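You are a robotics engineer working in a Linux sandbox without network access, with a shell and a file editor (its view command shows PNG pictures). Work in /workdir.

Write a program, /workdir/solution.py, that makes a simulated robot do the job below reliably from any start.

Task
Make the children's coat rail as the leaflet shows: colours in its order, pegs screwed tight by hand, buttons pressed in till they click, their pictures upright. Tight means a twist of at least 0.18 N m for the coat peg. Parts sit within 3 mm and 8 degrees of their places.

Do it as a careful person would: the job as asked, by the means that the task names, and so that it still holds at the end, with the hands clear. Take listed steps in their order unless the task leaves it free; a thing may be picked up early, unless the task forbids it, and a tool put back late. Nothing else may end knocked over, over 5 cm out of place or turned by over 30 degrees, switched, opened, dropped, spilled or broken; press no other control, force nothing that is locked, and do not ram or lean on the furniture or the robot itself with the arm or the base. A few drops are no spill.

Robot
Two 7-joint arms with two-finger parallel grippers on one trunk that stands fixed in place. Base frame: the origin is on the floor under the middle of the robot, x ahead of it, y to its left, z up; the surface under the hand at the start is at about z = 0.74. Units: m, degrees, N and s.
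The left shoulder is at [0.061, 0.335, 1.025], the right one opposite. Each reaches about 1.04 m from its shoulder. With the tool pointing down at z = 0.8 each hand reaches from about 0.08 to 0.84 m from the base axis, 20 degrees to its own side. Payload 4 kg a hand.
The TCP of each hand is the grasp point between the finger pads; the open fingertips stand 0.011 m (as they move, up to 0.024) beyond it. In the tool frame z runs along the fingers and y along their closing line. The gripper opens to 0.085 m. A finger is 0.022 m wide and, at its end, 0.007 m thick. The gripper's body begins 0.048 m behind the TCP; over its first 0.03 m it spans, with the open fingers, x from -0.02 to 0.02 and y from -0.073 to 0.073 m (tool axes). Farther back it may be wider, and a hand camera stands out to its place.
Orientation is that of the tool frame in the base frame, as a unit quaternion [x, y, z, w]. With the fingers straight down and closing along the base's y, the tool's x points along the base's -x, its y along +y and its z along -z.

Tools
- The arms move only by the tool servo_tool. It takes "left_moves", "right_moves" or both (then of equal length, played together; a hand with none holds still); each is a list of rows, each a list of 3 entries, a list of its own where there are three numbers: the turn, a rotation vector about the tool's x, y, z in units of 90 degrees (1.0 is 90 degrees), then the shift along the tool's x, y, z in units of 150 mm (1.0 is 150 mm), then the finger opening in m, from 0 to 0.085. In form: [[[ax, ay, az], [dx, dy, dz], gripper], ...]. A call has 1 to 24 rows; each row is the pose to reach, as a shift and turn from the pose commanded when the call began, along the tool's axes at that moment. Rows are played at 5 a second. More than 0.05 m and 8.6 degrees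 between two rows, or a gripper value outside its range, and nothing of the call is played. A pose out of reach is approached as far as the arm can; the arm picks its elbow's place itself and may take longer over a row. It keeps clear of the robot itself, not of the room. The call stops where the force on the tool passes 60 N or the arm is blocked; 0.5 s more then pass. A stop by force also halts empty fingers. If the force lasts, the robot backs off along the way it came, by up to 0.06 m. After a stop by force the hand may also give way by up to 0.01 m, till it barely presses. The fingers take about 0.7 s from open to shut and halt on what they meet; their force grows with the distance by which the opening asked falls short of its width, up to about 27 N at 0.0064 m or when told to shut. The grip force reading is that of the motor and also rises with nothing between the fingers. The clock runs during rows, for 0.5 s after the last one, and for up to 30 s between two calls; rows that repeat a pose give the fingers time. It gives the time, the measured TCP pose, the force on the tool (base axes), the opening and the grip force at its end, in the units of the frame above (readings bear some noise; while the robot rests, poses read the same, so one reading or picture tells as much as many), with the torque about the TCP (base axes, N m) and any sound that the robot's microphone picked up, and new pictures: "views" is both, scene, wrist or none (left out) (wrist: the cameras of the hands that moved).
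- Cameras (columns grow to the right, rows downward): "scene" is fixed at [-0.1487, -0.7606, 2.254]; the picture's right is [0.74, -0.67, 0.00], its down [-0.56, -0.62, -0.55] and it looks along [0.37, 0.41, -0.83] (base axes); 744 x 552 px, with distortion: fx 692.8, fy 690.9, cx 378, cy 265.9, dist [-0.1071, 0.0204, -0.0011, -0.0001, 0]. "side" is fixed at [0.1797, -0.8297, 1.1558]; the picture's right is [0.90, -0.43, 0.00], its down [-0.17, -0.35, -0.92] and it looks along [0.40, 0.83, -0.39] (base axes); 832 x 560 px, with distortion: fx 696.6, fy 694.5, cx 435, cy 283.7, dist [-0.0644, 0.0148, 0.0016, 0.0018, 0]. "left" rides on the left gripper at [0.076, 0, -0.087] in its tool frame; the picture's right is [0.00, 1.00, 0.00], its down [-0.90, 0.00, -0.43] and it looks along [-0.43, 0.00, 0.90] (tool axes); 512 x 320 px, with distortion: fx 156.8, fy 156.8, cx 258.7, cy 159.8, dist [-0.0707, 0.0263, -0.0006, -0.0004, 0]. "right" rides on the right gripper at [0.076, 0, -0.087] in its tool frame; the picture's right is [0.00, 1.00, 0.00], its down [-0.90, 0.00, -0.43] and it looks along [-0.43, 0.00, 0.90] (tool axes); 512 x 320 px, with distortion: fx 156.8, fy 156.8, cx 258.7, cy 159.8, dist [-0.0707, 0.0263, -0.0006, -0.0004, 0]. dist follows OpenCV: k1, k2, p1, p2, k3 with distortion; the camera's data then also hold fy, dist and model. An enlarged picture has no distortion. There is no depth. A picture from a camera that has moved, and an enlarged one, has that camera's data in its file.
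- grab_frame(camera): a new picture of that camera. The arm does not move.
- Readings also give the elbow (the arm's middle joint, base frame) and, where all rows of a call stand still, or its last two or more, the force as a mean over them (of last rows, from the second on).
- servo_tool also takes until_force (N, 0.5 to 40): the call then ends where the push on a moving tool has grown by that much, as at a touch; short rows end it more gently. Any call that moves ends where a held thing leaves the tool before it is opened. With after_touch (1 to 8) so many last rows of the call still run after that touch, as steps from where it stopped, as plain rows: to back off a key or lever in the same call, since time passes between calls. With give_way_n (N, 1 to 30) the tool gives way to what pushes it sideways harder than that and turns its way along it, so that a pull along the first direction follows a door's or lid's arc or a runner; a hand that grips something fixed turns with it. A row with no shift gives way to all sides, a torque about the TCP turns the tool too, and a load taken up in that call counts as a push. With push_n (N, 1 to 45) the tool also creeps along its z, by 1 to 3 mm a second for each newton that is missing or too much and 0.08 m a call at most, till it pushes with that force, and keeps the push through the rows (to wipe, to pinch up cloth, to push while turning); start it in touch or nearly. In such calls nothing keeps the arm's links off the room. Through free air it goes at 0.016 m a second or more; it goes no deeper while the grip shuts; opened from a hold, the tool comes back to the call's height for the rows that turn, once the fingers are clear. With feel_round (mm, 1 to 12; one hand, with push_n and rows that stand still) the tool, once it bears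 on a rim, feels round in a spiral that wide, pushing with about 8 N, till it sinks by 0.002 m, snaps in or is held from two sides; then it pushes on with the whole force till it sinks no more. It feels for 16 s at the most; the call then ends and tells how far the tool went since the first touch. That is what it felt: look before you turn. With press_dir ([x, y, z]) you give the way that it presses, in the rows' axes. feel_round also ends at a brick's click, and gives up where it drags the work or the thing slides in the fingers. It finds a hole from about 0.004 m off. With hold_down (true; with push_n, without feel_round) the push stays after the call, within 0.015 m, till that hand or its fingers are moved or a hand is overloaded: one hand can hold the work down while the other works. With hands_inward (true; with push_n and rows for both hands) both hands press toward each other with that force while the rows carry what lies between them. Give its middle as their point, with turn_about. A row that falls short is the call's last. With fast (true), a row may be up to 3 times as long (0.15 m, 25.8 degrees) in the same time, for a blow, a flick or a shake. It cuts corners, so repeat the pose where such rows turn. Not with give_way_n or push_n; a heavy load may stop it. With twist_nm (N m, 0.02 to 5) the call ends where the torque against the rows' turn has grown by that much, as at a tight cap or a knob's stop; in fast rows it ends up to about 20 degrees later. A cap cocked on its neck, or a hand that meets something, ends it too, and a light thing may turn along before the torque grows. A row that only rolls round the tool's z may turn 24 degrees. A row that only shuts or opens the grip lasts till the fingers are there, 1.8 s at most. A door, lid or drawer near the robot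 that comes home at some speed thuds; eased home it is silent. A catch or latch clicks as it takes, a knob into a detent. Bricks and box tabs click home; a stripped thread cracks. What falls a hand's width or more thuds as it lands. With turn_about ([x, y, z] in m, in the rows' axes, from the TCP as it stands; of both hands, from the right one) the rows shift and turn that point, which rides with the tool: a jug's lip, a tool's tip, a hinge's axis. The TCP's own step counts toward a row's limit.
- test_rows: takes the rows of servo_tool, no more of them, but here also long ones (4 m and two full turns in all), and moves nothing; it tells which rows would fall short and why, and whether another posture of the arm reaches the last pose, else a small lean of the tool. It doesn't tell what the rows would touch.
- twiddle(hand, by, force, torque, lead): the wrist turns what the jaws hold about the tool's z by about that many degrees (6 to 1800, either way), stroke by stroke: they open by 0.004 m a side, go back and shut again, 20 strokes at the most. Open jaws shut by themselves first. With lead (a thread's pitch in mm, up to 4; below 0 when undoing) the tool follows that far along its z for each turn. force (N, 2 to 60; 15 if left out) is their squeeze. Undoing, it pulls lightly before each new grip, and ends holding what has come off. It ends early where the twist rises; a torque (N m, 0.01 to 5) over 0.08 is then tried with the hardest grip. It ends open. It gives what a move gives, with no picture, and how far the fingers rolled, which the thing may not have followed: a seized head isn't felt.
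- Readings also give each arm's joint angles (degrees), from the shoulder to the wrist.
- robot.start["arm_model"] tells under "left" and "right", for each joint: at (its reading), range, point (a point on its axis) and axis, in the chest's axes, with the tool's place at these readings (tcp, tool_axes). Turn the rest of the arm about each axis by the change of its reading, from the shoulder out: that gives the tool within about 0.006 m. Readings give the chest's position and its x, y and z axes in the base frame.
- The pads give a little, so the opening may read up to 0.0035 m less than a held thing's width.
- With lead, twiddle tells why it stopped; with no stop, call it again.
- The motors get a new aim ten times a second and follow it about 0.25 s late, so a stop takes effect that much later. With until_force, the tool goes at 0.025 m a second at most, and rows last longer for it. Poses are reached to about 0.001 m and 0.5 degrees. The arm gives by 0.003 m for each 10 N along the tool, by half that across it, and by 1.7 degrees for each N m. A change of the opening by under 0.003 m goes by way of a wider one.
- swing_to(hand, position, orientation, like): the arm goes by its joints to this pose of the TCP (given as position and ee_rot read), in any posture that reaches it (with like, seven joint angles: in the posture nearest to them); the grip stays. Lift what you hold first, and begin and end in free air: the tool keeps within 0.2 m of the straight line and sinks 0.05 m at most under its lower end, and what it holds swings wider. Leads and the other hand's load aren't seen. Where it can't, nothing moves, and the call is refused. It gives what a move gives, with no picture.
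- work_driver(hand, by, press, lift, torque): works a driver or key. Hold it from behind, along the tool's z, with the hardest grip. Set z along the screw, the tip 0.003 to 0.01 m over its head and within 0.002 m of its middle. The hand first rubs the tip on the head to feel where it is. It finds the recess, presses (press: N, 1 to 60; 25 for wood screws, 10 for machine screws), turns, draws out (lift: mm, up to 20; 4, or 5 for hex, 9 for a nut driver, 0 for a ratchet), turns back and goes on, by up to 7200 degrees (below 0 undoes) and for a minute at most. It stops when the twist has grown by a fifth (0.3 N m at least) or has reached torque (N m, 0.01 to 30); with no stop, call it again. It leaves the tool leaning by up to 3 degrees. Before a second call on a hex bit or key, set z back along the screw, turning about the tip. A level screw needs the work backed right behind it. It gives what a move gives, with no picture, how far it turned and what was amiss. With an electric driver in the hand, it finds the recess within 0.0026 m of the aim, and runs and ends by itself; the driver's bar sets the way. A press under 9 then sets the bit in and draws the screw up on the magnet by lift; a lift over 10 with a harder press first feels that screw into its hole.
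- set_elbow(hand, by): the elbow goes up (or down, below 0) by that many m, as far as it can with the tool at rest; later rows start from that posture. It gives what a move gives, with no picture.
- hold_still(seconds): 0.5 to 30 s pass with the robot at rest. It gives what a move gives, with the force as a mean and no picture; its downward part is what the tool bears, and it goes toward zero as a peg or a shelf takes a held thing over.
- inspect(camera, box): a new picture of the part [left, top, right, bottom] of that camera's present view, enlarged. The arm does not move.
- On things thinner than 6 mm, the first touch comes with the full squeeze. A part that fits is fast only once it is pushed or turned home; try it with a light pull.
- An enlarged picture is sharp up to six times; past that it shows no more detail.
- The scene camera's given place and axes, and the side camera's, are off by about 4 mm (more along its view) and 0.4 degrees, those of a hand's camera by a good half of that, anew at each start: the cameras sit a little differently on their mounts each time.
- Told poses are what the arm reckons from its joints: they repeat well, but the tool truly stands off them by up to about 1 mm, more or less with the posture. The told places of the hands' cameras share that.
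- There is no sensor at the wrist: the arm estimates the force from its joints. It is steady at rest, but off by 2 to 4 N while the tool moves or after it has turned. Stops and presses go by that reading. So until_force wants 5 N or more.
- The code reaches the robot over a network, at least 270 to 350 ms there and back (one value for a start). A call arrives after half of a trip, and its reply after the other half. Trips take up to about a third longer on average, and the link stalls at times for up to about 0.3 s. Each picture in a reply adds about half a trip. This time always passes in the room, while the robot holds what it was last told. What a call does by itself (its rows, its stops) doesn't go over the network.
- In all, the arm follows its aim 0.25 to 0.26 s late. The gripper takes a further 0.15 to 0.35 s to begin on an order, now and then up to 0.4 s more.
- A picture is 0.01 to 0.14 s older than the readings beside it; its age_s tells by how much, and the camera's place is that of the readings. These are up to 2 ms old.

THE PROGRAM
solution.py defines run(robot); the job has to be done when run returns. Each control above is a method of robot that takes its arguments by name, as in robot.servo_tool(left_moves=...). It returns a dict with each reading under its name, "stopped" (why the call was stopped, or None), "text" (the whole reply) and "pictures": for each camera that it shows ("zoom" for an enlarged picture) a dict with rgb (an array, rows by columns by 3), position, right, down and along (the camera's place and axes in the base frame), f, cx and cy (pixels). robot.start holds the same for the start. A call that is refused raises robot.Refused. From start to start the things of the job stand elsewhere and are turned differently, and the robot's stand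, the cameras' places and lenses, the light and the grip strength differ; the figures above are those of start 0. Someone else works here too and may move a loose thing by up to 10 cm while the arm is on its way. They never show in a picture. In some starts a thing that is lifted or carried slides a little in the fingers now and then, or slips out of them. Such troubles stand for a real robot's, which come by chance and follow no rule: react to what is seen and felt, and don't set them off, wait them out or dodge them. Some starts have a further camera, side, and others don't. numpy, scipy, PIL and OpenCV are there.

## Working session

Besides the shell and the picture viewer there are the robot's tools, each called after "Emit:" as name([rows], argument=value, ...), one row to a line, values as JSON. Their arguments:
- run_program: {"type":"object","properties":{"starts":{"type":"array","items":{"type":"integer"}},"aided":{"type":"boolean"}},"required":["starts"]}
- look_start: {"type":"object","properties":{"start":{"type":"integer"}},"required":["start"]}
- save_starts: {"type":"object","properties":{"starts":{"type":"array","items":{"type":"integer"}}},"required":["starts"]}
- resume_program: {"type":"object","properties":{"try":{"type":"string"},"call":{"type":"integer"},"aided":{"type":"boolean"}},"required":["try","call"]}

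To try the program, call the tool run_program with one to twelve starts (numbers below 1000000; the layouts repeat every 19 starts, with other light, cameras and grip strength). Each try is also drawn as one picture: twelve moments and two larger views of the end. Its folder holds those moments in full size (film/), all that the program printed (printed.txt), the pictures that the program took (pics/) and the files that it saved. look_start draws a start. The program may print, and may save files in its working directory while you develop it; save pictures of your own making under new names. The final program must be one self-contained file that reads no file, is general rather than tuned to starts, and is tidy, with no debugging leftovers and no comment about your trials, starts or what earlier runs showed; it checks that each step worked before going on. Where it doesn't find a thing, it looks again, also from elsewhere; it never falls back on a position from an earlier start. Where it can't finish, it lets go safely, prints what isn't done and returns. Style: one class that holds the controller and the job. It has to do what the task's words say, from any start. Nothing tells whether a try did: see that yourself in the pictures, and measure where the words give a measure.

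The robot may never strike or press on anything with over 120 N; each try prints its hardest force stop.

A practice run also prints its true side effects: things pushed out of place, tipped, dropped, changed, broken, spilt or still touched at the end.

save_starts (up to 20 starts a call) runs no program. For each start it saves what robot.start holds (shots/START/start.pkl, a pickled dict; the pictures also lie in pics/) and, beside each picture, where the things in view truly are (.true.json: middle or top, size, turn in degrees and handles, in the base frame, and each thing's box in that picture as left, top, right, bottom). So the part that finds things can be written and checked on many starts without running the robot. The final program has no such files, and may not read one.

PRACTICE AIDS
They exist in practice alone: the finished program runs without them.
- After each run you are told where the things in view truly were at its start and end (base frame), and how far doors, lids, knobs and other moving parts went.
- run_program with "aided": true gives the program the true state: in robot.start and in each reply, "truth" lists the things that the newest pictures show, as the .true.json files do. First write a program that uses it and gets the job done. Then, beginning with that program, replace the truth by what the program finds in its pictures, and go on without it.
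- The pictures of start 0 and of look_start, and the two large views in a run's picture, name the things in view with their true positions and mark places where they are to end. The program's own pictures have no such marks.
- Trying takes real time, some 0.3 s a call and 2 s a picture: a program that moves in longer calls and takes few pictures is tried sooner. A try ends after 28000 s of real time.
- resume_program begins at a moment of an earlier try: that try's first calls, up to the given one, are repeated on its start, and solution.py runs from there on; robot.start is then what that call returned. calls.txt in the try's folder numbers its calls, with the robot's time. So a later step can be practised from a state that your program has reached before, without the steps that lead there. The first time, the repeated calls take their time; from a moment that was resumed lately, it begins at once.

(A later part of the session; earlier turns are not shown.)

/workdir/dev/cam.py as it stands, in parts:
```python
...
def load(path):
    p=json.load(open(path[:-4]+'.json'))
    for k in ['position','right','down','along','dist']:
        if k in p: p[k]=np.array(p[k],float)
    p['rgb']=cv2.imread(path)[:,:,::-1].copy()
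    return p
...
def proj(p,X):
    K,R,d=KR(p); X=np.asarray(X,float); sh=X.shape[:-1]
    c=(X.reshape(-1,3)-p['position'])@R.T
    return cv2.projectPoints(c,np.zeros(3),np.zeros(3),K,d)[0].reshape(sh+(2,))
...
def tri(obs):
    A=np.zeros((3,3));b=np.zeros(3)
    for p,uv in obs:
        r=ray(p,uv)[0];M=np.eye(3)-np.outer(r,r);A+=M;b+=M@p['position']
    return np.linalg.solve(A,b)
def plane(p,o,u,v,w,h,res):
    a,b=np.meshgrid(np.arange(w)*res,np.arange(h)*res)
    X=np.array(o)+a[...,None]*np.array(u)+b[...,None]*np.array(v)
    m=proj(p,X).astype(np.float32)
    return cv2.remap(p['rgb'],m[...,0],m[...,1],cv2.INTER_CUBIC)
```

View /tmp/a.png

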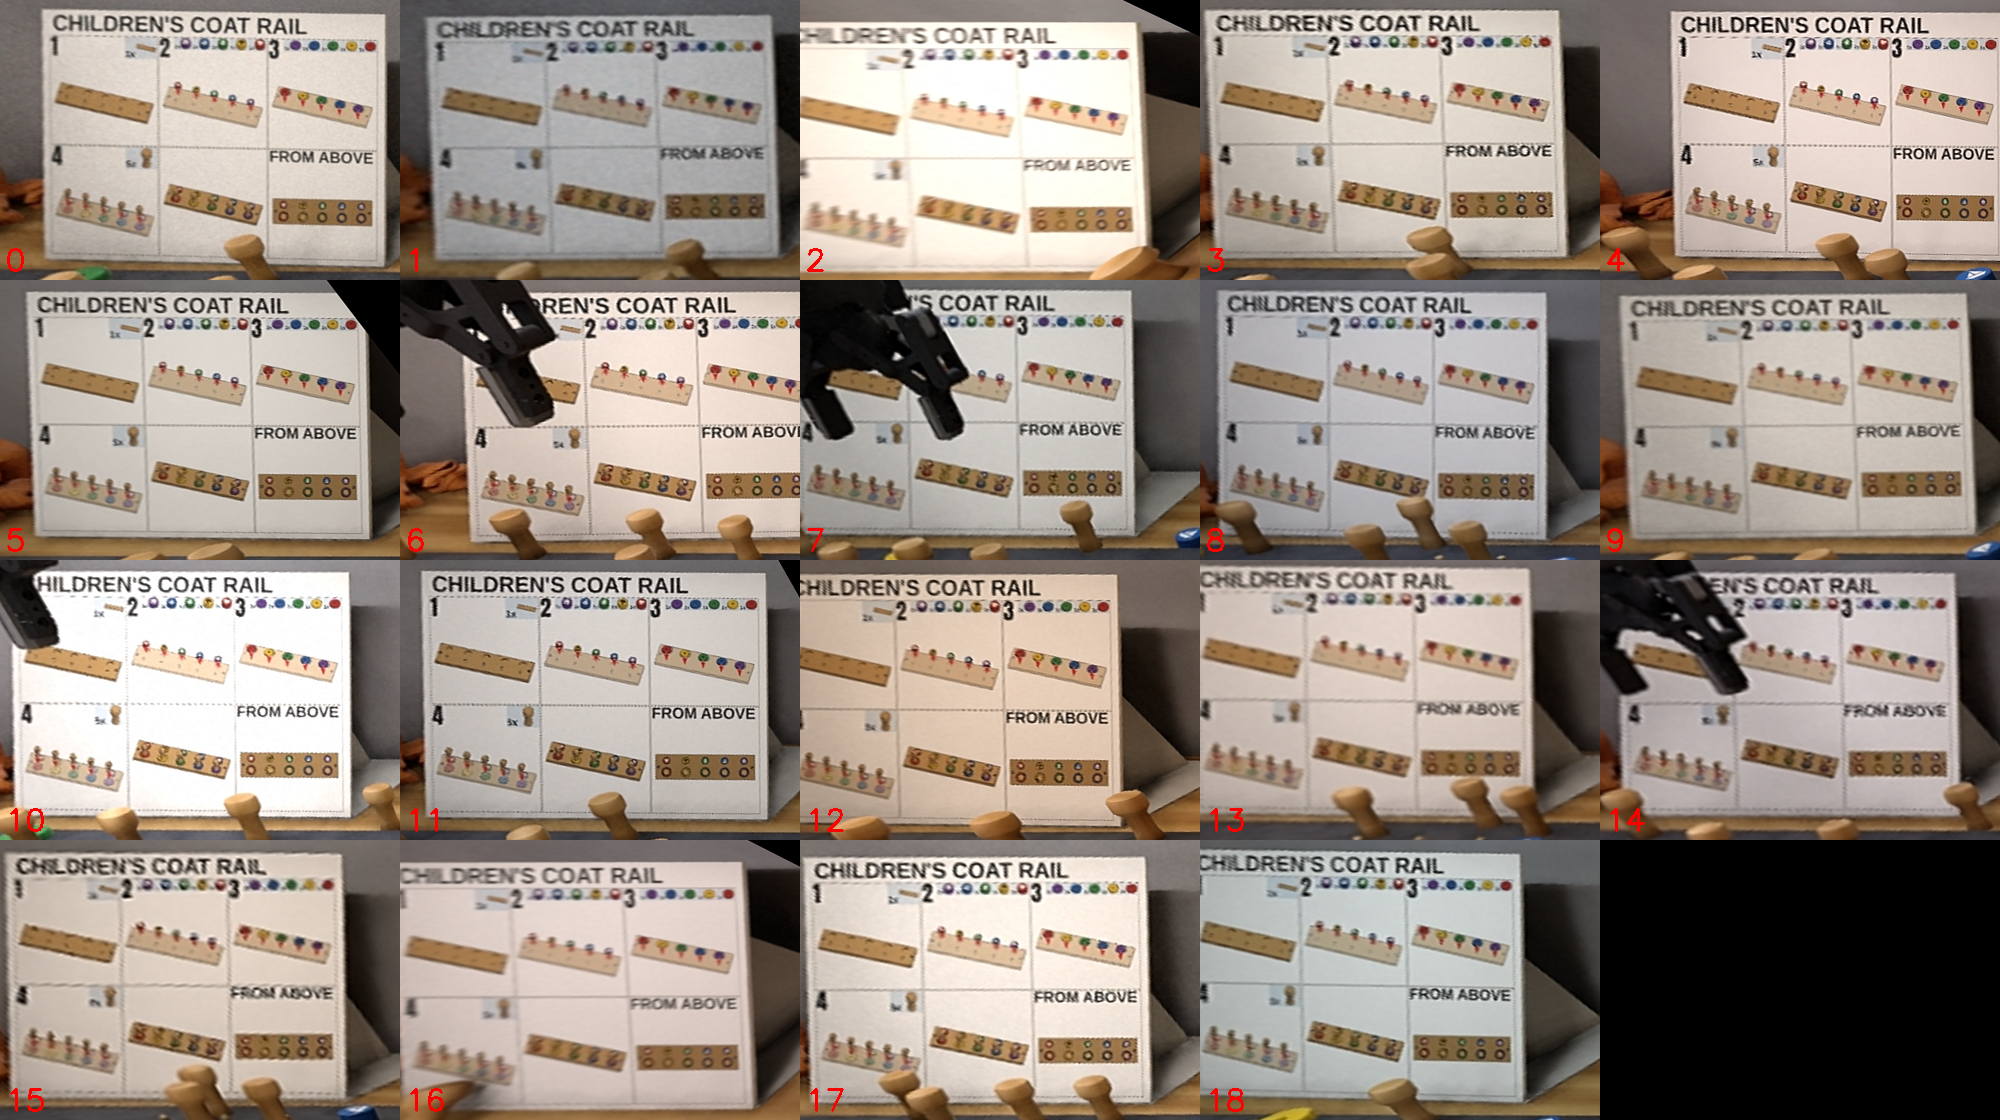

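View /tmp/b.png

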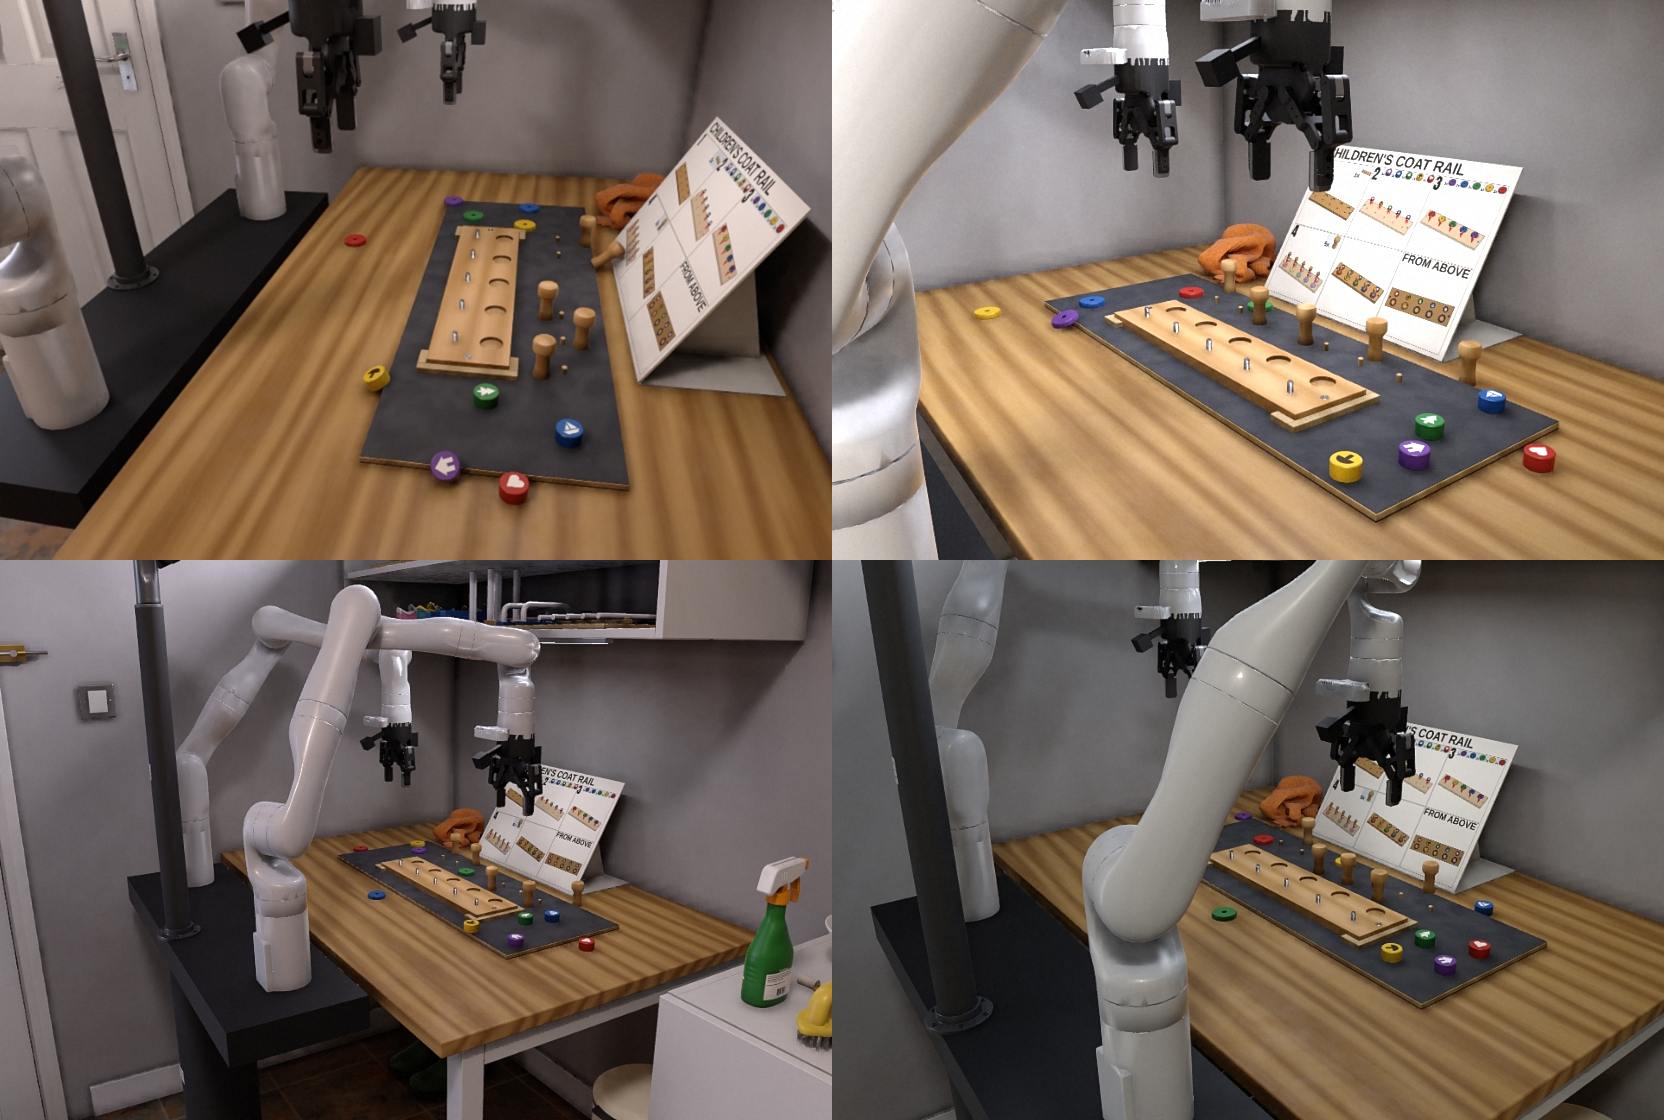

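```bash
cd /workdir; cat > dev/lib.py <<'E'
import numpy as np, cv2, time, pickle
from scipy.spatial.transform import Rotation as Rot
from cam import *
DOWN=np.diag([-1.,1,-1])
def rz(d): return Rot.from_euler('z',d,degrees=True).as_matrix()
def ry(d): return Rot.from_euler('y',d,degrees=True).as_matrix()
def rx(d): return Rot.from_euler('x',d,degrees=True).as_matrix()
class B:
    def __init__(s,robot):
        s.robot=robot; s.r=dict(robot.start); s.g={h:min(0.085,s.r[h+'_gripper_width']) for h in('left','right')}; s.pics=[]
    def call(s,name,**k):
        r=getattr(s.robot,name)(**k); s.r.update(r); s.last=r; return r
    def pose(s,h): return np.array(s.r[h+'_position']),Rot.from_quat(s.r[h+'_ee_rot']).as_matrix()
    def move(s,h,p=None,R=None,g=None,step=0.03,ang=8,**k):
        p0,R0=s.pose(h); p=p0 if p is None else np.array(p,float); R=R0 if R is None else R
        if g is not None: s.g[h]=g
        rv=Rot.from_matrix(R0.T@R).as_rotvec(); d=R0.T@(p-p0)
        n=int(max(1,np.ceil(np.linalg.norm(d)/step),np.ceil(np.degrees(np.linalg.norm(rv))/ang)))
        m=min(n,24)
        rows=[[list(rv*i/n/(np.pi/2)),list(d*i/n/0.15),s.g[h]] for i in range(1,m+1)]
        r=s.call('servo_tool',**{h+'_moves':rows},**k)
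        if m<n and not r['stopped']: return s.move(h,p,R,step=step,ang=ang,**k)
        return r
    def still(s,h,n=1,g=None,**k):
        if g is not None: s.g[h]=g
        return s.call('servo_tool',**{h+'_moves':[[[0,0,0],[0,0,0],s.g[h]]]*n},**k)
    def grab(s,h,tag=''):
        p=s.call('grab_frame',camera=h)['pictures'][h]; p['pose']=s.pose(h) if h in s.g else None; p['tag']=tag; p['cam']=h; s.pics.append(p); s.cur=p; return p
    def zoom(s,h,X,half,tag=''):
        c=s.camera(h); uv=proj(c,np.array(X,float)); d=np.linalg.norm(X-c['position']); w=c['f']*half/d
        box=[uv[0]-w*1.6,uv[1]-w,uv[0]+w*1.6,uv[1]+w]
        H,W=c['rgb'].shape[:2]
        box=[int(np.clip(v,0,m)) for v,m in zip(box,[W,H,W,H])]
        p=s.call('inspect',camera=h,box=box)['pictures']['zoom']; p['pose']=s.pose(h) if h in s.g else None; p['tag']=tag; p['cam']=h; p['box']=box; s.pics.append(p); return p
    def camera(s,h):
        if not hasattr(s,'c0'): s.c0={}
        if h not in s.c0:
            st=s.robot.start
            if h in (st.get('pictures') or {}): s.c0[h]=(st['pictures'][h],(np.array(st[h+'_position']),Rot.from_quat(st[h+'_ee_rot']).as_matrix()) if h in s.g else None)
            else:
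                p=s.grab(h); s.c0[h]=(p,p['pose'])
        c,ps=s.c0[h]
        if ps is None: return c
        p,R=s.pose(h); M=R@ps[1].T; c=dict(c)
        c['position']=p+M@(c['position']-ps[0])
        for k in('right','down','along'): c[k]=M@c[k]
        return c
    def show(s,h,tag=''):
        r=s.r; p,R=s.pose(h)
        print(f"{tag} t={r['time']} p={p} rv={Rot.from_matrix(R@DOWN).as_rotvec(degrees=True).round(1)} F={r[h+'_force']} T={r[h+'_wrist_torque']} w={r[h+'_gripper_width']} gf={r[h+'_finger_force']} stop={s.last.get('stopped')}")
        extra=[l for l in s.last['text'].split('\n') if not l.startswith(('left_','right_','chest','time'))]
        if extra: print('    ',extra)
    def save(s): pickle.dump(s.pics,open('pics.pkl','wb'))
E
cat > solution.py <<'E'
import sys; sys.path.insert(0,'/workdir/dev')
from lib import *
def run(robot):
    import os; print(os.getcwd())
    b=B(robot); t0=time.time()
    h='right'
    b.move('left',[0.35,0.35,1.0],DOWN); b.show('left')
    b.move(h,[0.56,-0.16,0.90],DOWN); b.show(h); print(b.last.keys())
    b.grab(h,'over')
    for X in ([0.585,-0.175,0.766],[0.54,-0.175,0.77],[0.655,-0.215,0.78],[0.593,-0.3,0.76]): b.zoom(h,np.array(X),0.035)
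    print('real',time.time()-t0)
    b.move(h,[0.55,-0.16,0.83],DOWN); b.show(h)
    b.grab(h,'low')
    for X in ([0.585,-0.175,0.766],[0.54,-0.175,0.77]): b.zoom(h,np.array(X),0.03)
    b.move(h,[0.55,-0.16,0.86],DOWN)
    b.move(h,[0.38,-0.16,0.86],DOWN)
    for g in (0.085,0.06,0.044,0.032,0.02,0.0):
        b.move(h,[0.38,-0.16,0.775],DOWN,g=g); b.still(h,4); b.show(h,f'g{g}')
        b.move(h,[0.38,-0.16,0.74],DOWN,step=0.002,until_force=6); b.show(h,'touch')
        b.call('hold_still',seconds=0.5); b.show(h,'still')
        b.move(h,[0.38,-0.16,0.775],DOWN); b.show(h,'up')
    b.move(h,[0.38,-0.16,0.86],DOWN,g=0.032); b.still(h,4); b.grab(h,'g32')
    print('real',time.time()-t0)
    print(b.call('test_rows',right_moves=[[[0,0,0],[-0.40/0.15,0.1/0.15,0.05/0.15],0.03]])['text'])
    print(b.last)
    b.save()
E
```

```text
(no output)
```

Emit:
run_program(starts=[0])

```text
start 0: the program ran to its end; ended at 71 s after 47 calls; force stops 0; side effects: none; picture: runs/003_start0/film.png
truly, at the start (base frame, m): red collar middle [0.582, 0.257, 0.754], turned 179.0 degrees; yellow collar middle [0.675, 0.232, 0.754], turned -102.0 degrees; green collar middle [0.732, 0.034, 0.754], turned -91.0 degrees; blue collar middle [0.663, 0.065, 0.754], turned -2.0 degrees; purple collar middle [0.678, 0.392, 0.752], turned -179.0 degrees; coat peg middle [0.736, 0.229, 0.779], turned 57.0 degrees; red heart button middle [0.615, -0.353, 0.759], turned 172.0 degrees; coat peg middle [0.664, 0.13, 0.779], turned 110.0 degrees; yellow mushroom button middle [0.428, -0.308, 0.749], turned -27.0 degrees; coat peg middle [0.661, -0.054, 0.779], turned 94.0 degrees; green tree button middle [0.593, -0.3, 0.759], turned -80.0 degrees; coat peg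 middle [0.734, -0.171, 0.779], turned -120.0 degrees; blue boat button middle [0.662, -0.281, 0.759], turned 125.0 degrees; coat peg middle [0.655, -0.215, 0.779], turned 12.0 degrees; purple house button middle [0.477, -0.434, 0.756], turned 5.0 degrees; peg board middle [0.563, -0.015, 0.765], turned -90.0 degrees
truly, at the end (base frame, m): red collar middle [0.582, 0.257, 0.754], turned 179.0 degrees; yellow collar middle [0.675, 0.232, 0.754], turned -102.0 degrees; green collar middle [0.732, 0.034, 0.754], turned -91.0 degrees; blue collar middle [0.663, 0.065, 0.754], turned -2.0 degrees; purple collar middle [0.678, 0.392, 0.752], turned -179.0 degrees; coat peg middle [0.736, 0.229, 0.779], turned 57.0 degrees; red heart button middle [0.615, -0.353, 0.759], turned 172.0 degrees; coat peg middle [0.664, 0.13, 0.779], turned 110.0 degrees; yellow mushroom button middle [0.428, -0.308, 0.749], turned -27.0 degrees; coat peg middle [0.661, -0.054, 0.779], turned 94.0 degrees; green tree button middle [0.593, -0.3, 0.759], turned -80.0 degrees; coat peg middle [0.734, -0.171, 0.779], turned -120.0 degrees; blue boat button middle [0.662, -0.281, 0.759], turned 125.0 degrees; coat peg middle [0.655, -0.215, 0.779], turned 12.0 degrees; purple house button middle [0.477, -0.434, 0.756], turned 5.0 degrees; peg board middle [0.563, -0.015, 0.765], turned -90.0 degrees
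 commanded pose now lies on the row's line, as far along as the tool got
     ["right joints allow a turn about the tool's z of: [360.0, -90.0]", "stopped in row 8 (right hand): the force on the tool changed by as much as was asked; the commanded pose now lies on the row's line, as far along as the tool got"]
still t=57.2 p=[ 0.3806 -0.1599  0.7642] rv=[ 0.1 -0.1  0. ] F=[1.5, 1.4, 2.2] T=[-0.04, 0.33, -0.04] w=0.0201 gf=0.0 stop=None
up t=58.3 p=[ 0.3797 -0.1595  0.7753] rv=[ 0.2 -0.1  0. ] F=[-0.6, 0.9, -0.7] T=[-0.02, 0.11, -0.14] w=0.0201 gf=0.1 stop=None
     ["right joints allow a turn about the tool's z of: [360.0, -90.0]"]
g0.0 t=61.6 p=[ 0.3804 -0.1602  0.775 ] rv=[-0.6 -0.1  0. ] F=[0.3, 2.0, 0.4] T=[-0.22, 0.24, -0.12] w=0.0 gf=20.3 stop=None
     ["right joints allow a turn about the tool's z of: [360.0, -90.0]"]
touch t=64.1 p=[ 0.3801 -0.16    0.7638] rv=[-0.6 -0.1  0.1] F=[1.8, -1.2, 1.1] T=[0.35, 0.27, -0.04] w=0.0 gf=20.0 stop=stopped in row 7 (right hand): the force on the tool changed by as much as was asked; the commanded pose now lies on the row's line, as far along as the tool got
     ["right joints allow a turn about the tool's z of: [360.0, -90.0]", "stopped in row 7 (right hand): the force on the tool changed by as much as was asked; the commanded pose now lies on the row's line, as far along as the tool got"]
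still t=65.5 p=[ 0.3797 -0.16    0.7639] rv=[-0.2  0.3  0.1] F=[2.0, -1.8, 1.3] T=[0.41, 0.28, -0.13] w=0.0 gf=19.9 stop=None
up t=66.7 p=[ 0.3801 -0.16    0.7747] rv=[ 0.2 -0.2  0.1] F=[1.4, -0.7, -0.4] T=[0.19, 0.13, -0.1] w=0.0 gf=21.0 stop=None
     ["right joints allow a turn about the tool's z of: [360.0, -90.0]"]
real 72.02632784843445
right hand would fall short: row 1 (row 1: joint 4 at its end (1 is at the shoulder); short by 0.04 m and 0.0 degrees; no clear posture reaches the last pose from here; it does with the tool turned by [21.0, -21.0, 0.0] degrees about the base axes)
{'stopped': None, 'text': 'right hand would fall short: row 1 (row 1: joint 4 at its end (1 is at the shoulder); short by 0.04 m and 0.0 degrees; no clear posture reaches the last pose from here; it does with the tool turned by [21.0, -21.0, 0.0] degrees about the base axes)', 'right hand would fall short': 'row 1 (row 1: joint 4 at its end (1 is at the shoulder); short by 0.04 m and 0.0 degrees; no clear posture reaches the last pose from here; it does with the tool turned by [21.0, -21.0, 0.0] degrees about the base axes)', 'pictures': {}}
```

```bash
cd /workdir; grep -v "joints allow" runs/003_start0/printed.txt | cut -c1-170 | head -30; ls runs/003_start0; cat > dev/mont.py <<'E'
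import sys,pickle,cv2,numpy as np
def mont(ims,cols,out='/tmp/a.png',size=None):
    ims=[cv2.resize(i,size) if size else i for i in ims]
    while len(ims)%cols: ims.append(ims[0]*0)
    cv2.imwrite(out,np.vstack([np.hstack(ims[i:i+cols]) for i in range(0,len(ims),cols)])[:,:,::-1])
if __name__=='__main__':
    P=pickle.load(open(sys.argv[1]+'/pics.pkl','rb'))
    sl=slice(*[int(a) if a else None for a in sys.argv[2].split(':')]) if len(sys.argv)>2 else slice(None)
    ims=[]
    for i,p in list(enumerate(P))[sl]:
        im=cv2.resize(p['rgb'],(512,320)); cv2.putText(im,f"{i} {p['tag']}",(4,18),0,0.6,(255,0,255),2); ims.append(im)
    mont(ims,3)
E
python3 dev/mont.py runs/003_start0
```

```text
/workdir/runs/003_start0
 t=3.6 p=[0.3503 0.3494 0.9996] rv=[0. 0. 0.] F=[1.1, -1.6, 0.1] T=[0.18, -0.01, 0.08] w=0.0851 gf=0.0 stop=None
 t=6.3 p=[ 0.5599 -0.1603  0.8999] rv=[-0.1  0.1  0. ] F=[-2.0, 0.8, 1.2] T=[-0.07, -0.38, 0.08] w=0.0851 gf=0.1 stop=None
real 9.894228458404541
 t=10.4 p=[ 0.5496 -0.1593  0.8294] rv=[0.  0.  0.1] F=[-2.4, -2.5, 1.6] T=[0.53, -0.39, 0.02] w=0.0851 gf=0.1 stop=None
g0.085 t=18.6 p=[ 0.3797 -0.1595  0.7753] rv=[-0.1  0.3  0. ] F=[-1.4, -0.7, 1.2] T=[0.2, -0.23, 0.07] w=0.0851 gf=0.0 stop=None
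touch t=22.5 p=[ 0.3797 -0.1598  0.7508] rv=[0.2 0.  0. ] F=[-0.8, 1.0, 1.2] T=[-0.09, -0.01, -0.09] w=0.0851 gf=0.4 stop=stopped in row 15 (right hand): the force on the
still t=23.9 p=[ 0.3798 -0.1598  0.7509] rv=[0.2 0.  0. ] F=[-1.1, 1.0, 1.1] T=[-0.08, -0.06, -0.09] w=0.0851 gf=0.6 stop=None
up t=24.9 p=[ 0.3804 -0.1605  0.7748] rv=[-0.1  0.   0. ] F=[-0.2, 1.1, -1.0] T=[-0.15, -0.08, -0.04] w=0.0851 gf=0.0 stop=None
g0.06 t=28.2 p=[ 0.3801 -0.1601  0.7744] rv=[-0.2  0.1  0. ] F=[0.4, 1.2, 0.1] T=[-0.15, -0.01, -0.05] w=0.0601 gf=0.0 stop=None
touch t=31.3 p=[ 0.3798 -0.1588  0.7587] rv=[ 0.1 -0.2  0. ] F=[-0.5, -0.2, 1.4] T=[0.0, 0.03, 0.01] w=0.0604 gf=0.4 stop=stopped in row 11 (right hand): the force on the
still t=32.6 p=[ 0.38   -0.159   0.7587] rv=[ 0.2 -0.2  0. ] F=[-0.4, -0.2, 1.0] T=[0.01, 0.05, -0.02] w=0.0604 gf=0.5 stop=None
up t=33.7 p=[ 0.3801 -0.1608  0.7747] rv=[-0.2  0.2  0. ] F=[1.0, -1.8, -1.0] T=[0.33, 0.22, 0.0] w=0.0601 gf=0.1 stop=None
g0.044 t=36.9 p=[ 0.3797 -0.1592  0.7757] rv=[ 0.2 -0.1  0. ] F=[0.5, -2.4, -0.7] T=[0.38, 0.12, -0.01] w=0.0439 gf=0.0 stop=None
touch t=39.6 p=[ 0.3805 -0.1597  0.762 ] rv=[ 0.1 -0.1  0. ] F=[-0.7, 0.0, 3.6] T=[0.0, -0.11, 0.03] w=0.0439 gf=0.1 stop=stopped in row 9 (right hand): the force on the 
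still t=41.0 p=[ 0.3807 -0.1598  0.762 ] rv=[ 0.2 -0.1  0. ] F=[-0.9, -0.4, 3.1] T=[0.0, -0.13, 0.03] w=0.0446 gf=0.1 stop=None
up t=42.0 p=[ 0.3798 -0.16    0.7752] rv=[-0.2  0.2  0. ] F=[-1.8, 1.0, 0.4] T=[-0.11, -0.3, 0.04] w=0.0439 gf=0.1 stop=None
g0.032 t=45.2 p=[ 0.3798 -0.1598  0.7749] rv=[ 0.2 -0.1  0. ] F=[-1.1, 0.3, -0.4] T=[-0.05, -0.23, 0.0] w=0.032 gf=0.0 stop=None
touch t=47.7 p=[ 0.3792 -0.1593  0.7634] rv=[ 0.1 -0.1  0. ] F=[0.9, 2.6, 1.6] T=[-0.31, 0.12, 0.05] w=0.032 gf=0.0 stop=stopped in row 8 (right hand): the force on the t
still t=49.1 p=[ 0.38   -0.1601  0.7635] rv=[ 0.2 -0.1  0. ] F=[0.6, 2.3, 0.6] T=[-0.26, 0.07, 0.04] w=0.032 gf=0.1 stop=None
up t=50.2 p=[ 0.3796 -0.16    0.7751] rv=[-0.2  0.3  0. ] F=[0.2, -0.4, -2.3] T=[-0.02, 0.01, 0.07] w=0.032 gf=0.1 stop=None
g0.02 t=53.4 p=[ 0.3803 -0.1592  0.7748] rv=[ 0.1 -0.1  0. ] F=[0.0, -1.1, -1.5] T=[0.06, -0.05, 0.1] w=0.0201 gf=0.1 stop=None
touch t=55.8 p=[ 0.3806 -0.1598  0.7641] rv=[0.1 0.  0. ] F=[1.8, 1.0, 2.8] T=[0.0, 0.3, -0.05] w=0.0201 gf=0.1 stop=stopped in row 8 (right hand): the force on the tool 
still t=57.2 p=[ 0.3806 -0.1599  0.7642] rv=[ 0.1 -0.1  0. ] F=[1.5, 1.4, 2.2] T=[-0.04, 0.33, -0.04] w=0.0201 gf=0.0 stop=None
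up t=58.3 p=[ 0.3797 -0.1595  0.7753] rv=[ 0.2 -0.1  0. ] F=[-0.6, 0.9, -0.7] T=[-0.02, 0.11, -0.14] w=0.0201 gf=0.1 stop=None
g0.0 t=61.6 p=[ 0.3804 -0.1602  0.775 ] rv=[-0.6 -0.1  0. ] F=[0.3, 2.0, 0.4] T=[-0.22, 0.24, -0.12] w=0.0 gf=20.3 stop=None
touch t=64.1 p=[ 0.3801 -0.16    0.7638] rv=[-0.6 -0.1  0.1] F=[1.8, -1.2, 1.1] T=[0.35, 0.27, -0.04] w=0.0 gf=20.0 stop=stopped in row 7 (right hand): the force on the t
still t=65.5 p=[ 0.3797 -0.16    0.7639] rv=[-0.2  0.3  0.1] F=[2.0, -1.8, 1.3] T=[0.41, 0.28, -0.13] w=0.0 gf=19.9 stop=None
up t=66.7 p=[ 0.3801 -0.16    0.7747] rv=[ 0.2 -0.2  0.1] F=[1.4, -0.7, -0.4] T=[0.19, 0.13, -0.1] w=0.0 gf=21.0 stop=None
real 72.02632784843445
calls.txt
film
film.png
pics
pics.pkl
printed.txt
solution.py
```

View /tmp/a.png

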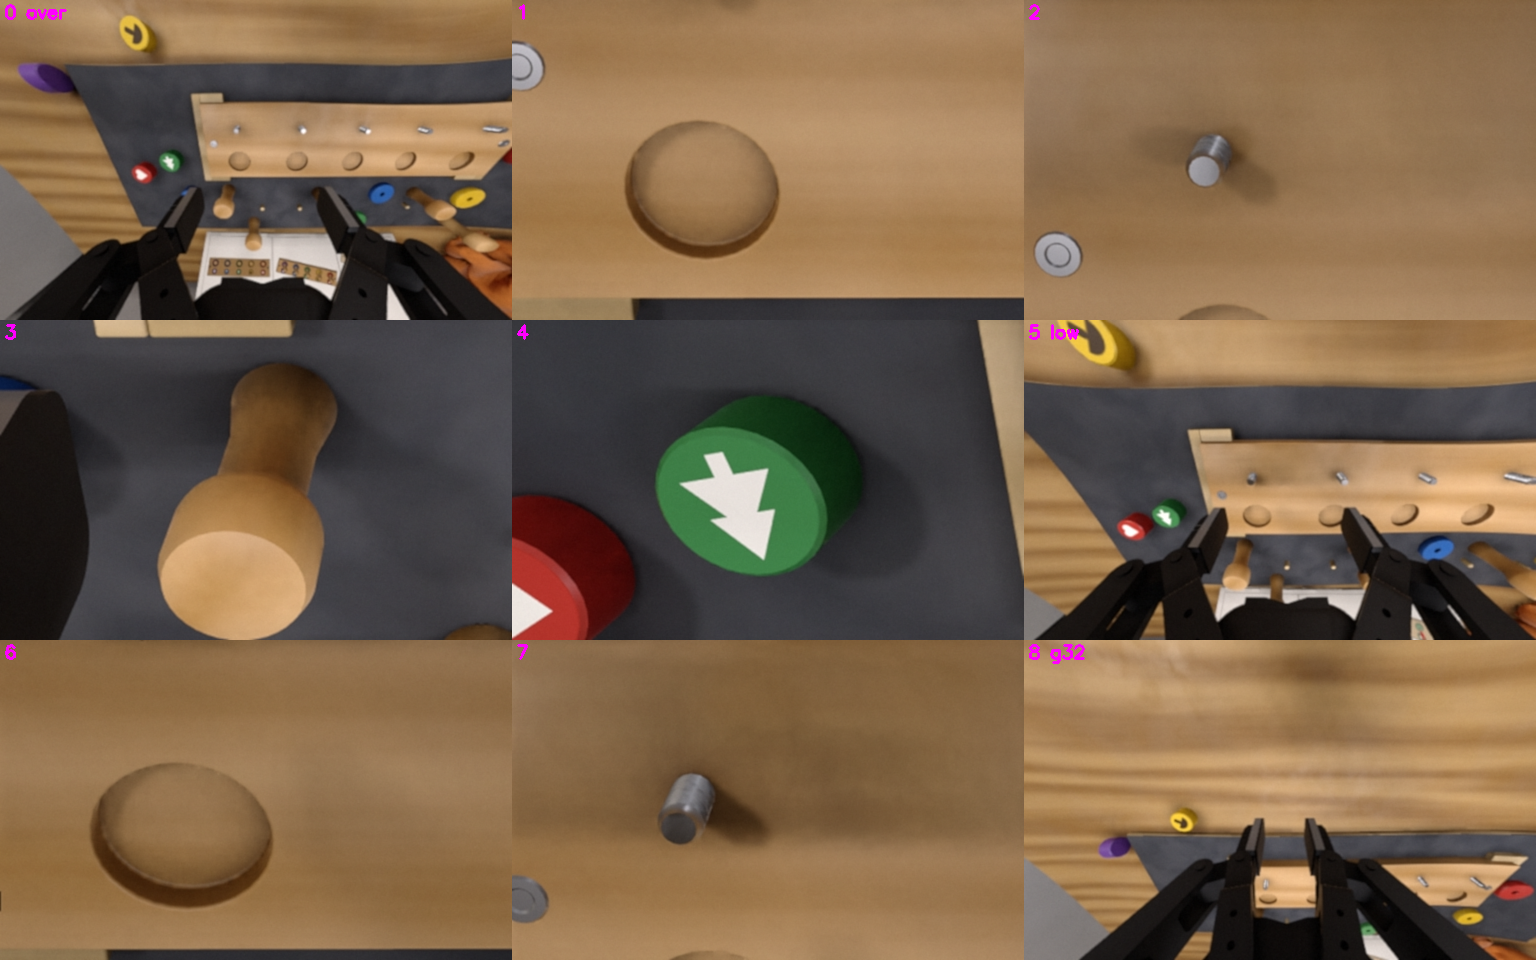

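```bash
cd /workdir/dev; python3 - <<'E'
from cam import *
from mont import mont
P=pickle.load(open('../runs/003_start0/pics.pkl','rb'))
for p in P: print(p['tag'],p['f'],p.get('box'),p['position'],p['age_s'])
print('screw',tri([(P[2],[34,254]),(P[7],[2,259])]))
print('stud top',tri([(P[2],[180,170]),(P[7],[166,187])]))
ims=[]
def grid(im,o,res):
    im=im.copy()
    for k in range(0,im.shape[0],50): cv2.line(im,(0,k),(8,k),(255,255,255),1); cv2.line(im,(k,0),(k,8),(255,255,255),1)
    return im
for i,c,z in [(1,(0.585,-0.175),0.765),(6,(0.585,-0.175),0.765),(4,(0.593,-0.3),0.768),(2,(0.54,-0.175),0.781),(7,(0.54,-0.175),0.781),(3,(0.655,-0.215),0.809)]:
    ims.append(grid(plane(P[i],[c[0]+0.025,c[1]+0.025,z],[0,-1,0],[-1,0,0],500,500,0.0001),0,0))
mont(ims,3)
Z=[load(f'../runs/002_start0/pics/00{i}_zoom.png') for i in (5,6)]
p=Z[0]; c=np.array([0.734,-0.171,0.75]); d=c-p['position']; u=np.array([d[1],-d[0],0]); u/=np.linalg.norm(u)
im=plane(p,c-0.025*u+[0,0,0.07],u,[0,0,-1],500,800,0.0001)
p=Z[1]; c=np.array([0.661,-0.054,0.75]); d=c-p['position']; u=np.array([d[1],-d[0],0]); u/=np.linalg.norm(u)
im2=plane(p,c-0.025*u+[0,0,0.07],u,[0,0,-1],500,800,0.0001)
mont([im,im2],2,'/tmp/b.png')
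E
```

```text
over 156.8 None [ 0.4825 -0.1598  0.9881] 0.118
 1107.3 [213, 135, 285, 180] [ 0.4823 -0.1599  0.9882] 0.116
 1017.0 [209, 106, 287, 154] [ 0.4824 -0.1599  0.9883] 0.1
 1230.3 [194, 179, 258, 218] [ 0.4824 -0.1599  0.9882] 0.122
 1245.8 [143, 141, 204, 179] [ 0.4823 -0.1599  0.9882] 0.116
low 156.8 None [ 0.4723 -0.1591  0.918 ] 0.102
 986.7 [205, 165, 285, 215] [ 0.4724 -0.1591  0.9183] 0.123
 853.3 [197, 128, 289, 186] [ 0.4724 -0.1591  0.9182] 0.128
g32 156.8 None [ 0.3021 -0.1588  0.9486] 0.112
screw [ 0.55914054 -0.22528941  0.77517978]
stud top [ 0.53698373 -0.18942002  0.7877856 ]
```

View /tmp/a.png

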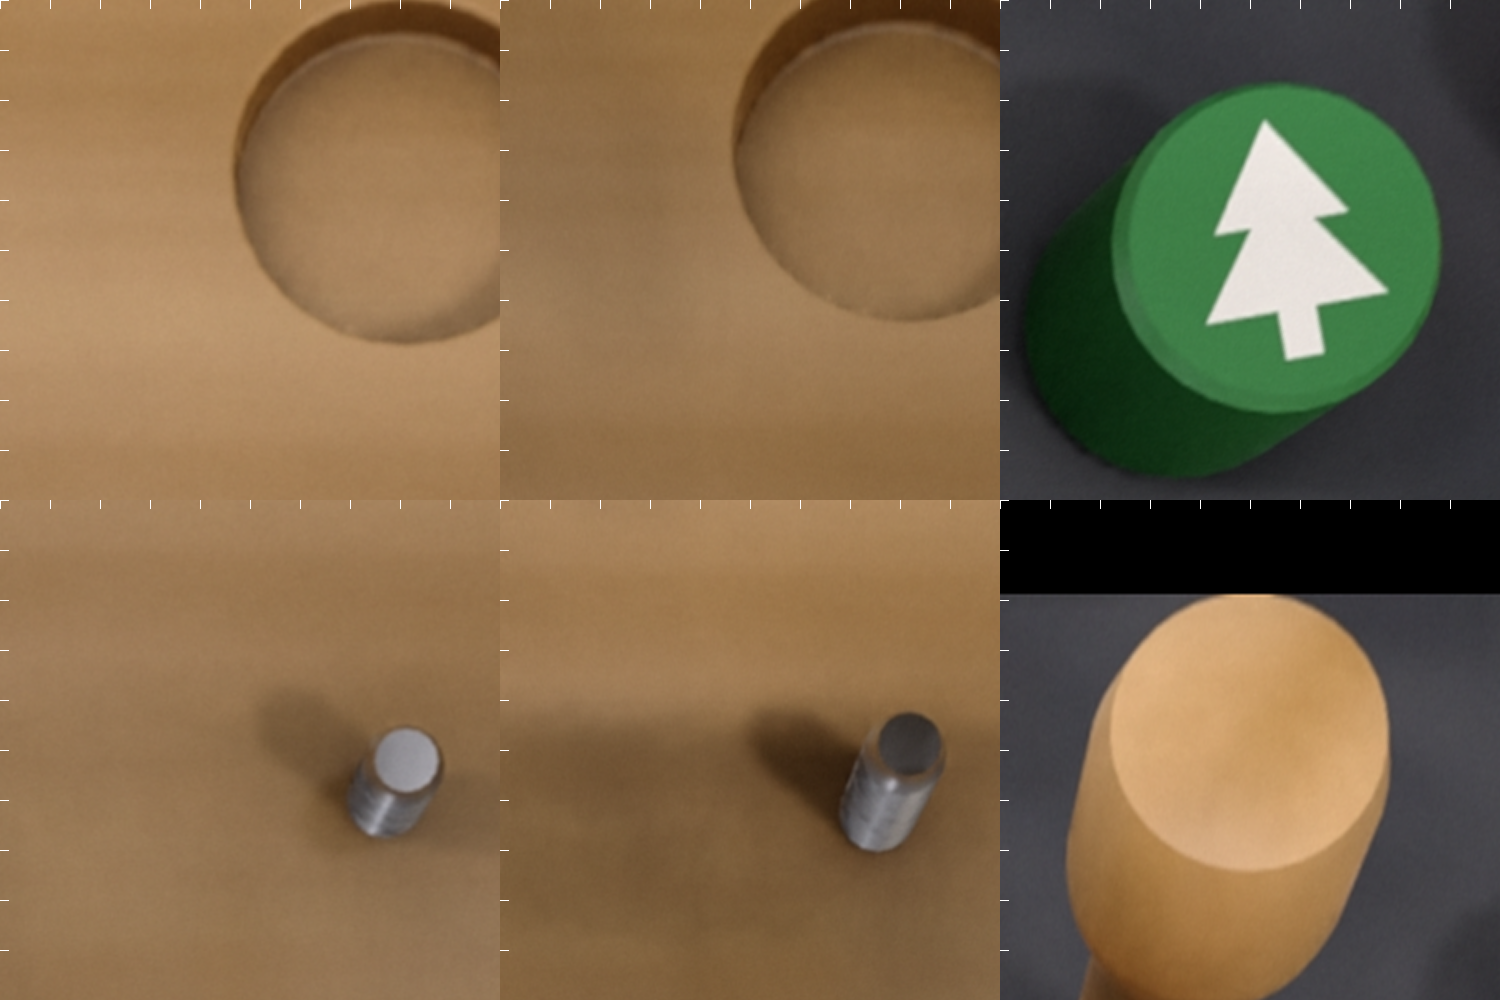

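```bash
cd /workdir; sed -i "s/if not l.startswith(('left_','right_','chest','time'))/if not l.startswith(('left_','right_','chest','time','left joints','right joints','stopped in'))/; s/stop={s.last.get('stopped')}/stop={(s.last.get('stopped') or '')[:90]}/" dev/lib.py; cat > solution.py <<'E'
import sys; sys.path.insert(0,'/workdir/dev')
from lib import *
A=np.array
def run(robot):
    b=B(robot); t0=time.time()
    def sock(i): return A([0.590,-0.015+0.0875*(2-i),0.766])
    def stud(i): return A([0.538,-0.015+0.0875*(2-i),0.781])
    b.move('left',[0.35,0.40,1.0],DOWN)
    for h,idx,sg in (('right',(4,3,2),1),('left',(0,1,2),-1)):
        for i in idx:
            for yaw,z in ((0,0.86),(-90*sg,0.86),(-170*sg,0.86),(50*sg,0.90)):
                if i!=idx[1] and yaw!=0: continue
                R=rz(yaw)@DOWN; c=(sock(i)+stud(i))/2
                b.move(h,A([c[0],c[1],z])+R[:,0]*0.035,R); b.show(h,f'cal{i} {yaw}')
                b.zoom(h,sock(i),0.027,f'sock {i} {yaw}'); b.zoom(h,stud(i),0.025,f'stud {i} {yaw}')
        b.move(h,[0.40,-0.35*sg,0.95],DOWN)
    h='right'
    R=rz(10)@DOWN
    b.move(h,[0.593,-0.3,0.84],R,g=0.05); b.move(h,[0.593,-0.3,0.7825],R,step=0.015); b.still(h,1,g=0.0); b.show(h,'grip')
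    b.move(h,[0.593,-0.3,0.84],R); b.show(h,'lift'); p,R=b.pose(h); b.zoom(h,p+R[:,2]*0.02,0.03,'held'); b.grab(h,'held')
    s=sock(3)
    b.move(h,[s[0],s[1],0.83],DOWN); b.move(h,[s[0],s[1],0.805],DOWN); b.zoom(h,s+[0,0,0.01],0.035,'over')
    b.move(h,[s[0],s[1],0.785],DOWN,step=0.002,until_force=6); b.show(h,'touch'); b.zoom(h,s+[0,0,0.01],0.035,'touch')
    for F in (8,15,25,35):
        b.still(h,8,push_n=F); b.show(h,f'push{F}')
    b.zoom(h,s+[0,0,0.01],0.035,'pushed')
    b.still(h,1,g=0.045); b.move(h,[s[0],s[1],0.86],DOWN); b.zoom(h,s+[0,0,0.01],0.035,'after')
    b.move(h,[0.40,-0.35,0.95],DOWN)
    h='left'
    b.move(h,[0.663,0.065,0.86],DOWN,g=0.06); b.zoom(h,A([0.663,0.065,0.755]),0.035,'collar')
    b.move(h,[0.663,0.065,0.7735],DOWN,step=0.015); b.still(h,1,g=0.0); b.show(h,'grip')
    b.move(h,[0.663,0.065,0.85],DOWN); p,R=b.pose(h); b.zoom(h,p+R[:,2]*0.02,0.035,'held')
    s=stud(1)
    b.move(h,[s[0],s[1],0.84],DOWN); b.move(h,[s[0],s[1],0.812],DOWN); b.zoom(h,s,0.035,'over')
    b.move(h,[s[0],s[1],0.78],DOWN,step=0.002,until_force=6); b.show(h,'touch'); b.zoom(h,s,0.035,'touch')
    b.still(h,8,push_n=8,feel_round=4); b.show(h,'feel')
    b.still(h,1,g=0.055); b.move(h,[s[0],s[1],0.86],DOWN); b.zoom(h,s,0.035,'after')
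    b.move(h,[0.664,0.13,0.87],DOWN,g=0.05); b.move(h,[0.664,0.13,0.815],DOWN,step=0.015); b.still(h,1,g=0.0); b.show(h,'grip')
    b.move(h,[0.664,0.13,0.88],DOWN); p,R=b.pose(h); b.zoom(h,p+R[:,2]*0.035,0.04,'held')
    b.move(h,[s[0],s[1],0.88],DOWN); b.move(h,[s[0],s[1],0.852],DOWN); b.zoom(h,s+[0,0,0.02],0.04,'over')
    b.move(h,[s[0],s[1],0.83],DOWN,step=0.002,until_force=6); b.show(h,'touch'); b.zoom(h,s+[0,0,0.02],0.04,'touch')
    b.still(h,8,push_n=8,feel_round=4); b.show(h,'feel'); b.zoom(h,s+[0,0,0.02],0.04,'felt')
    for k in range(3):
        r=b.call('twiddle',hand=h,by=1080,force=15,torque=0.25,lead=1.25); b.show(h,'twiddle'); b.g[h]=r[h+'_gripper_width']; b.zoom(h,s+[0,0,0.02],0.04,'tw')
    b.move(h,[s[0],s[1],0.89],DOWN); b.zoom(h,s+[0,0,0.02],0.04,'end')
    print('real',time.time()-t0)
    b.save()
E
```

```text
(no output)
```

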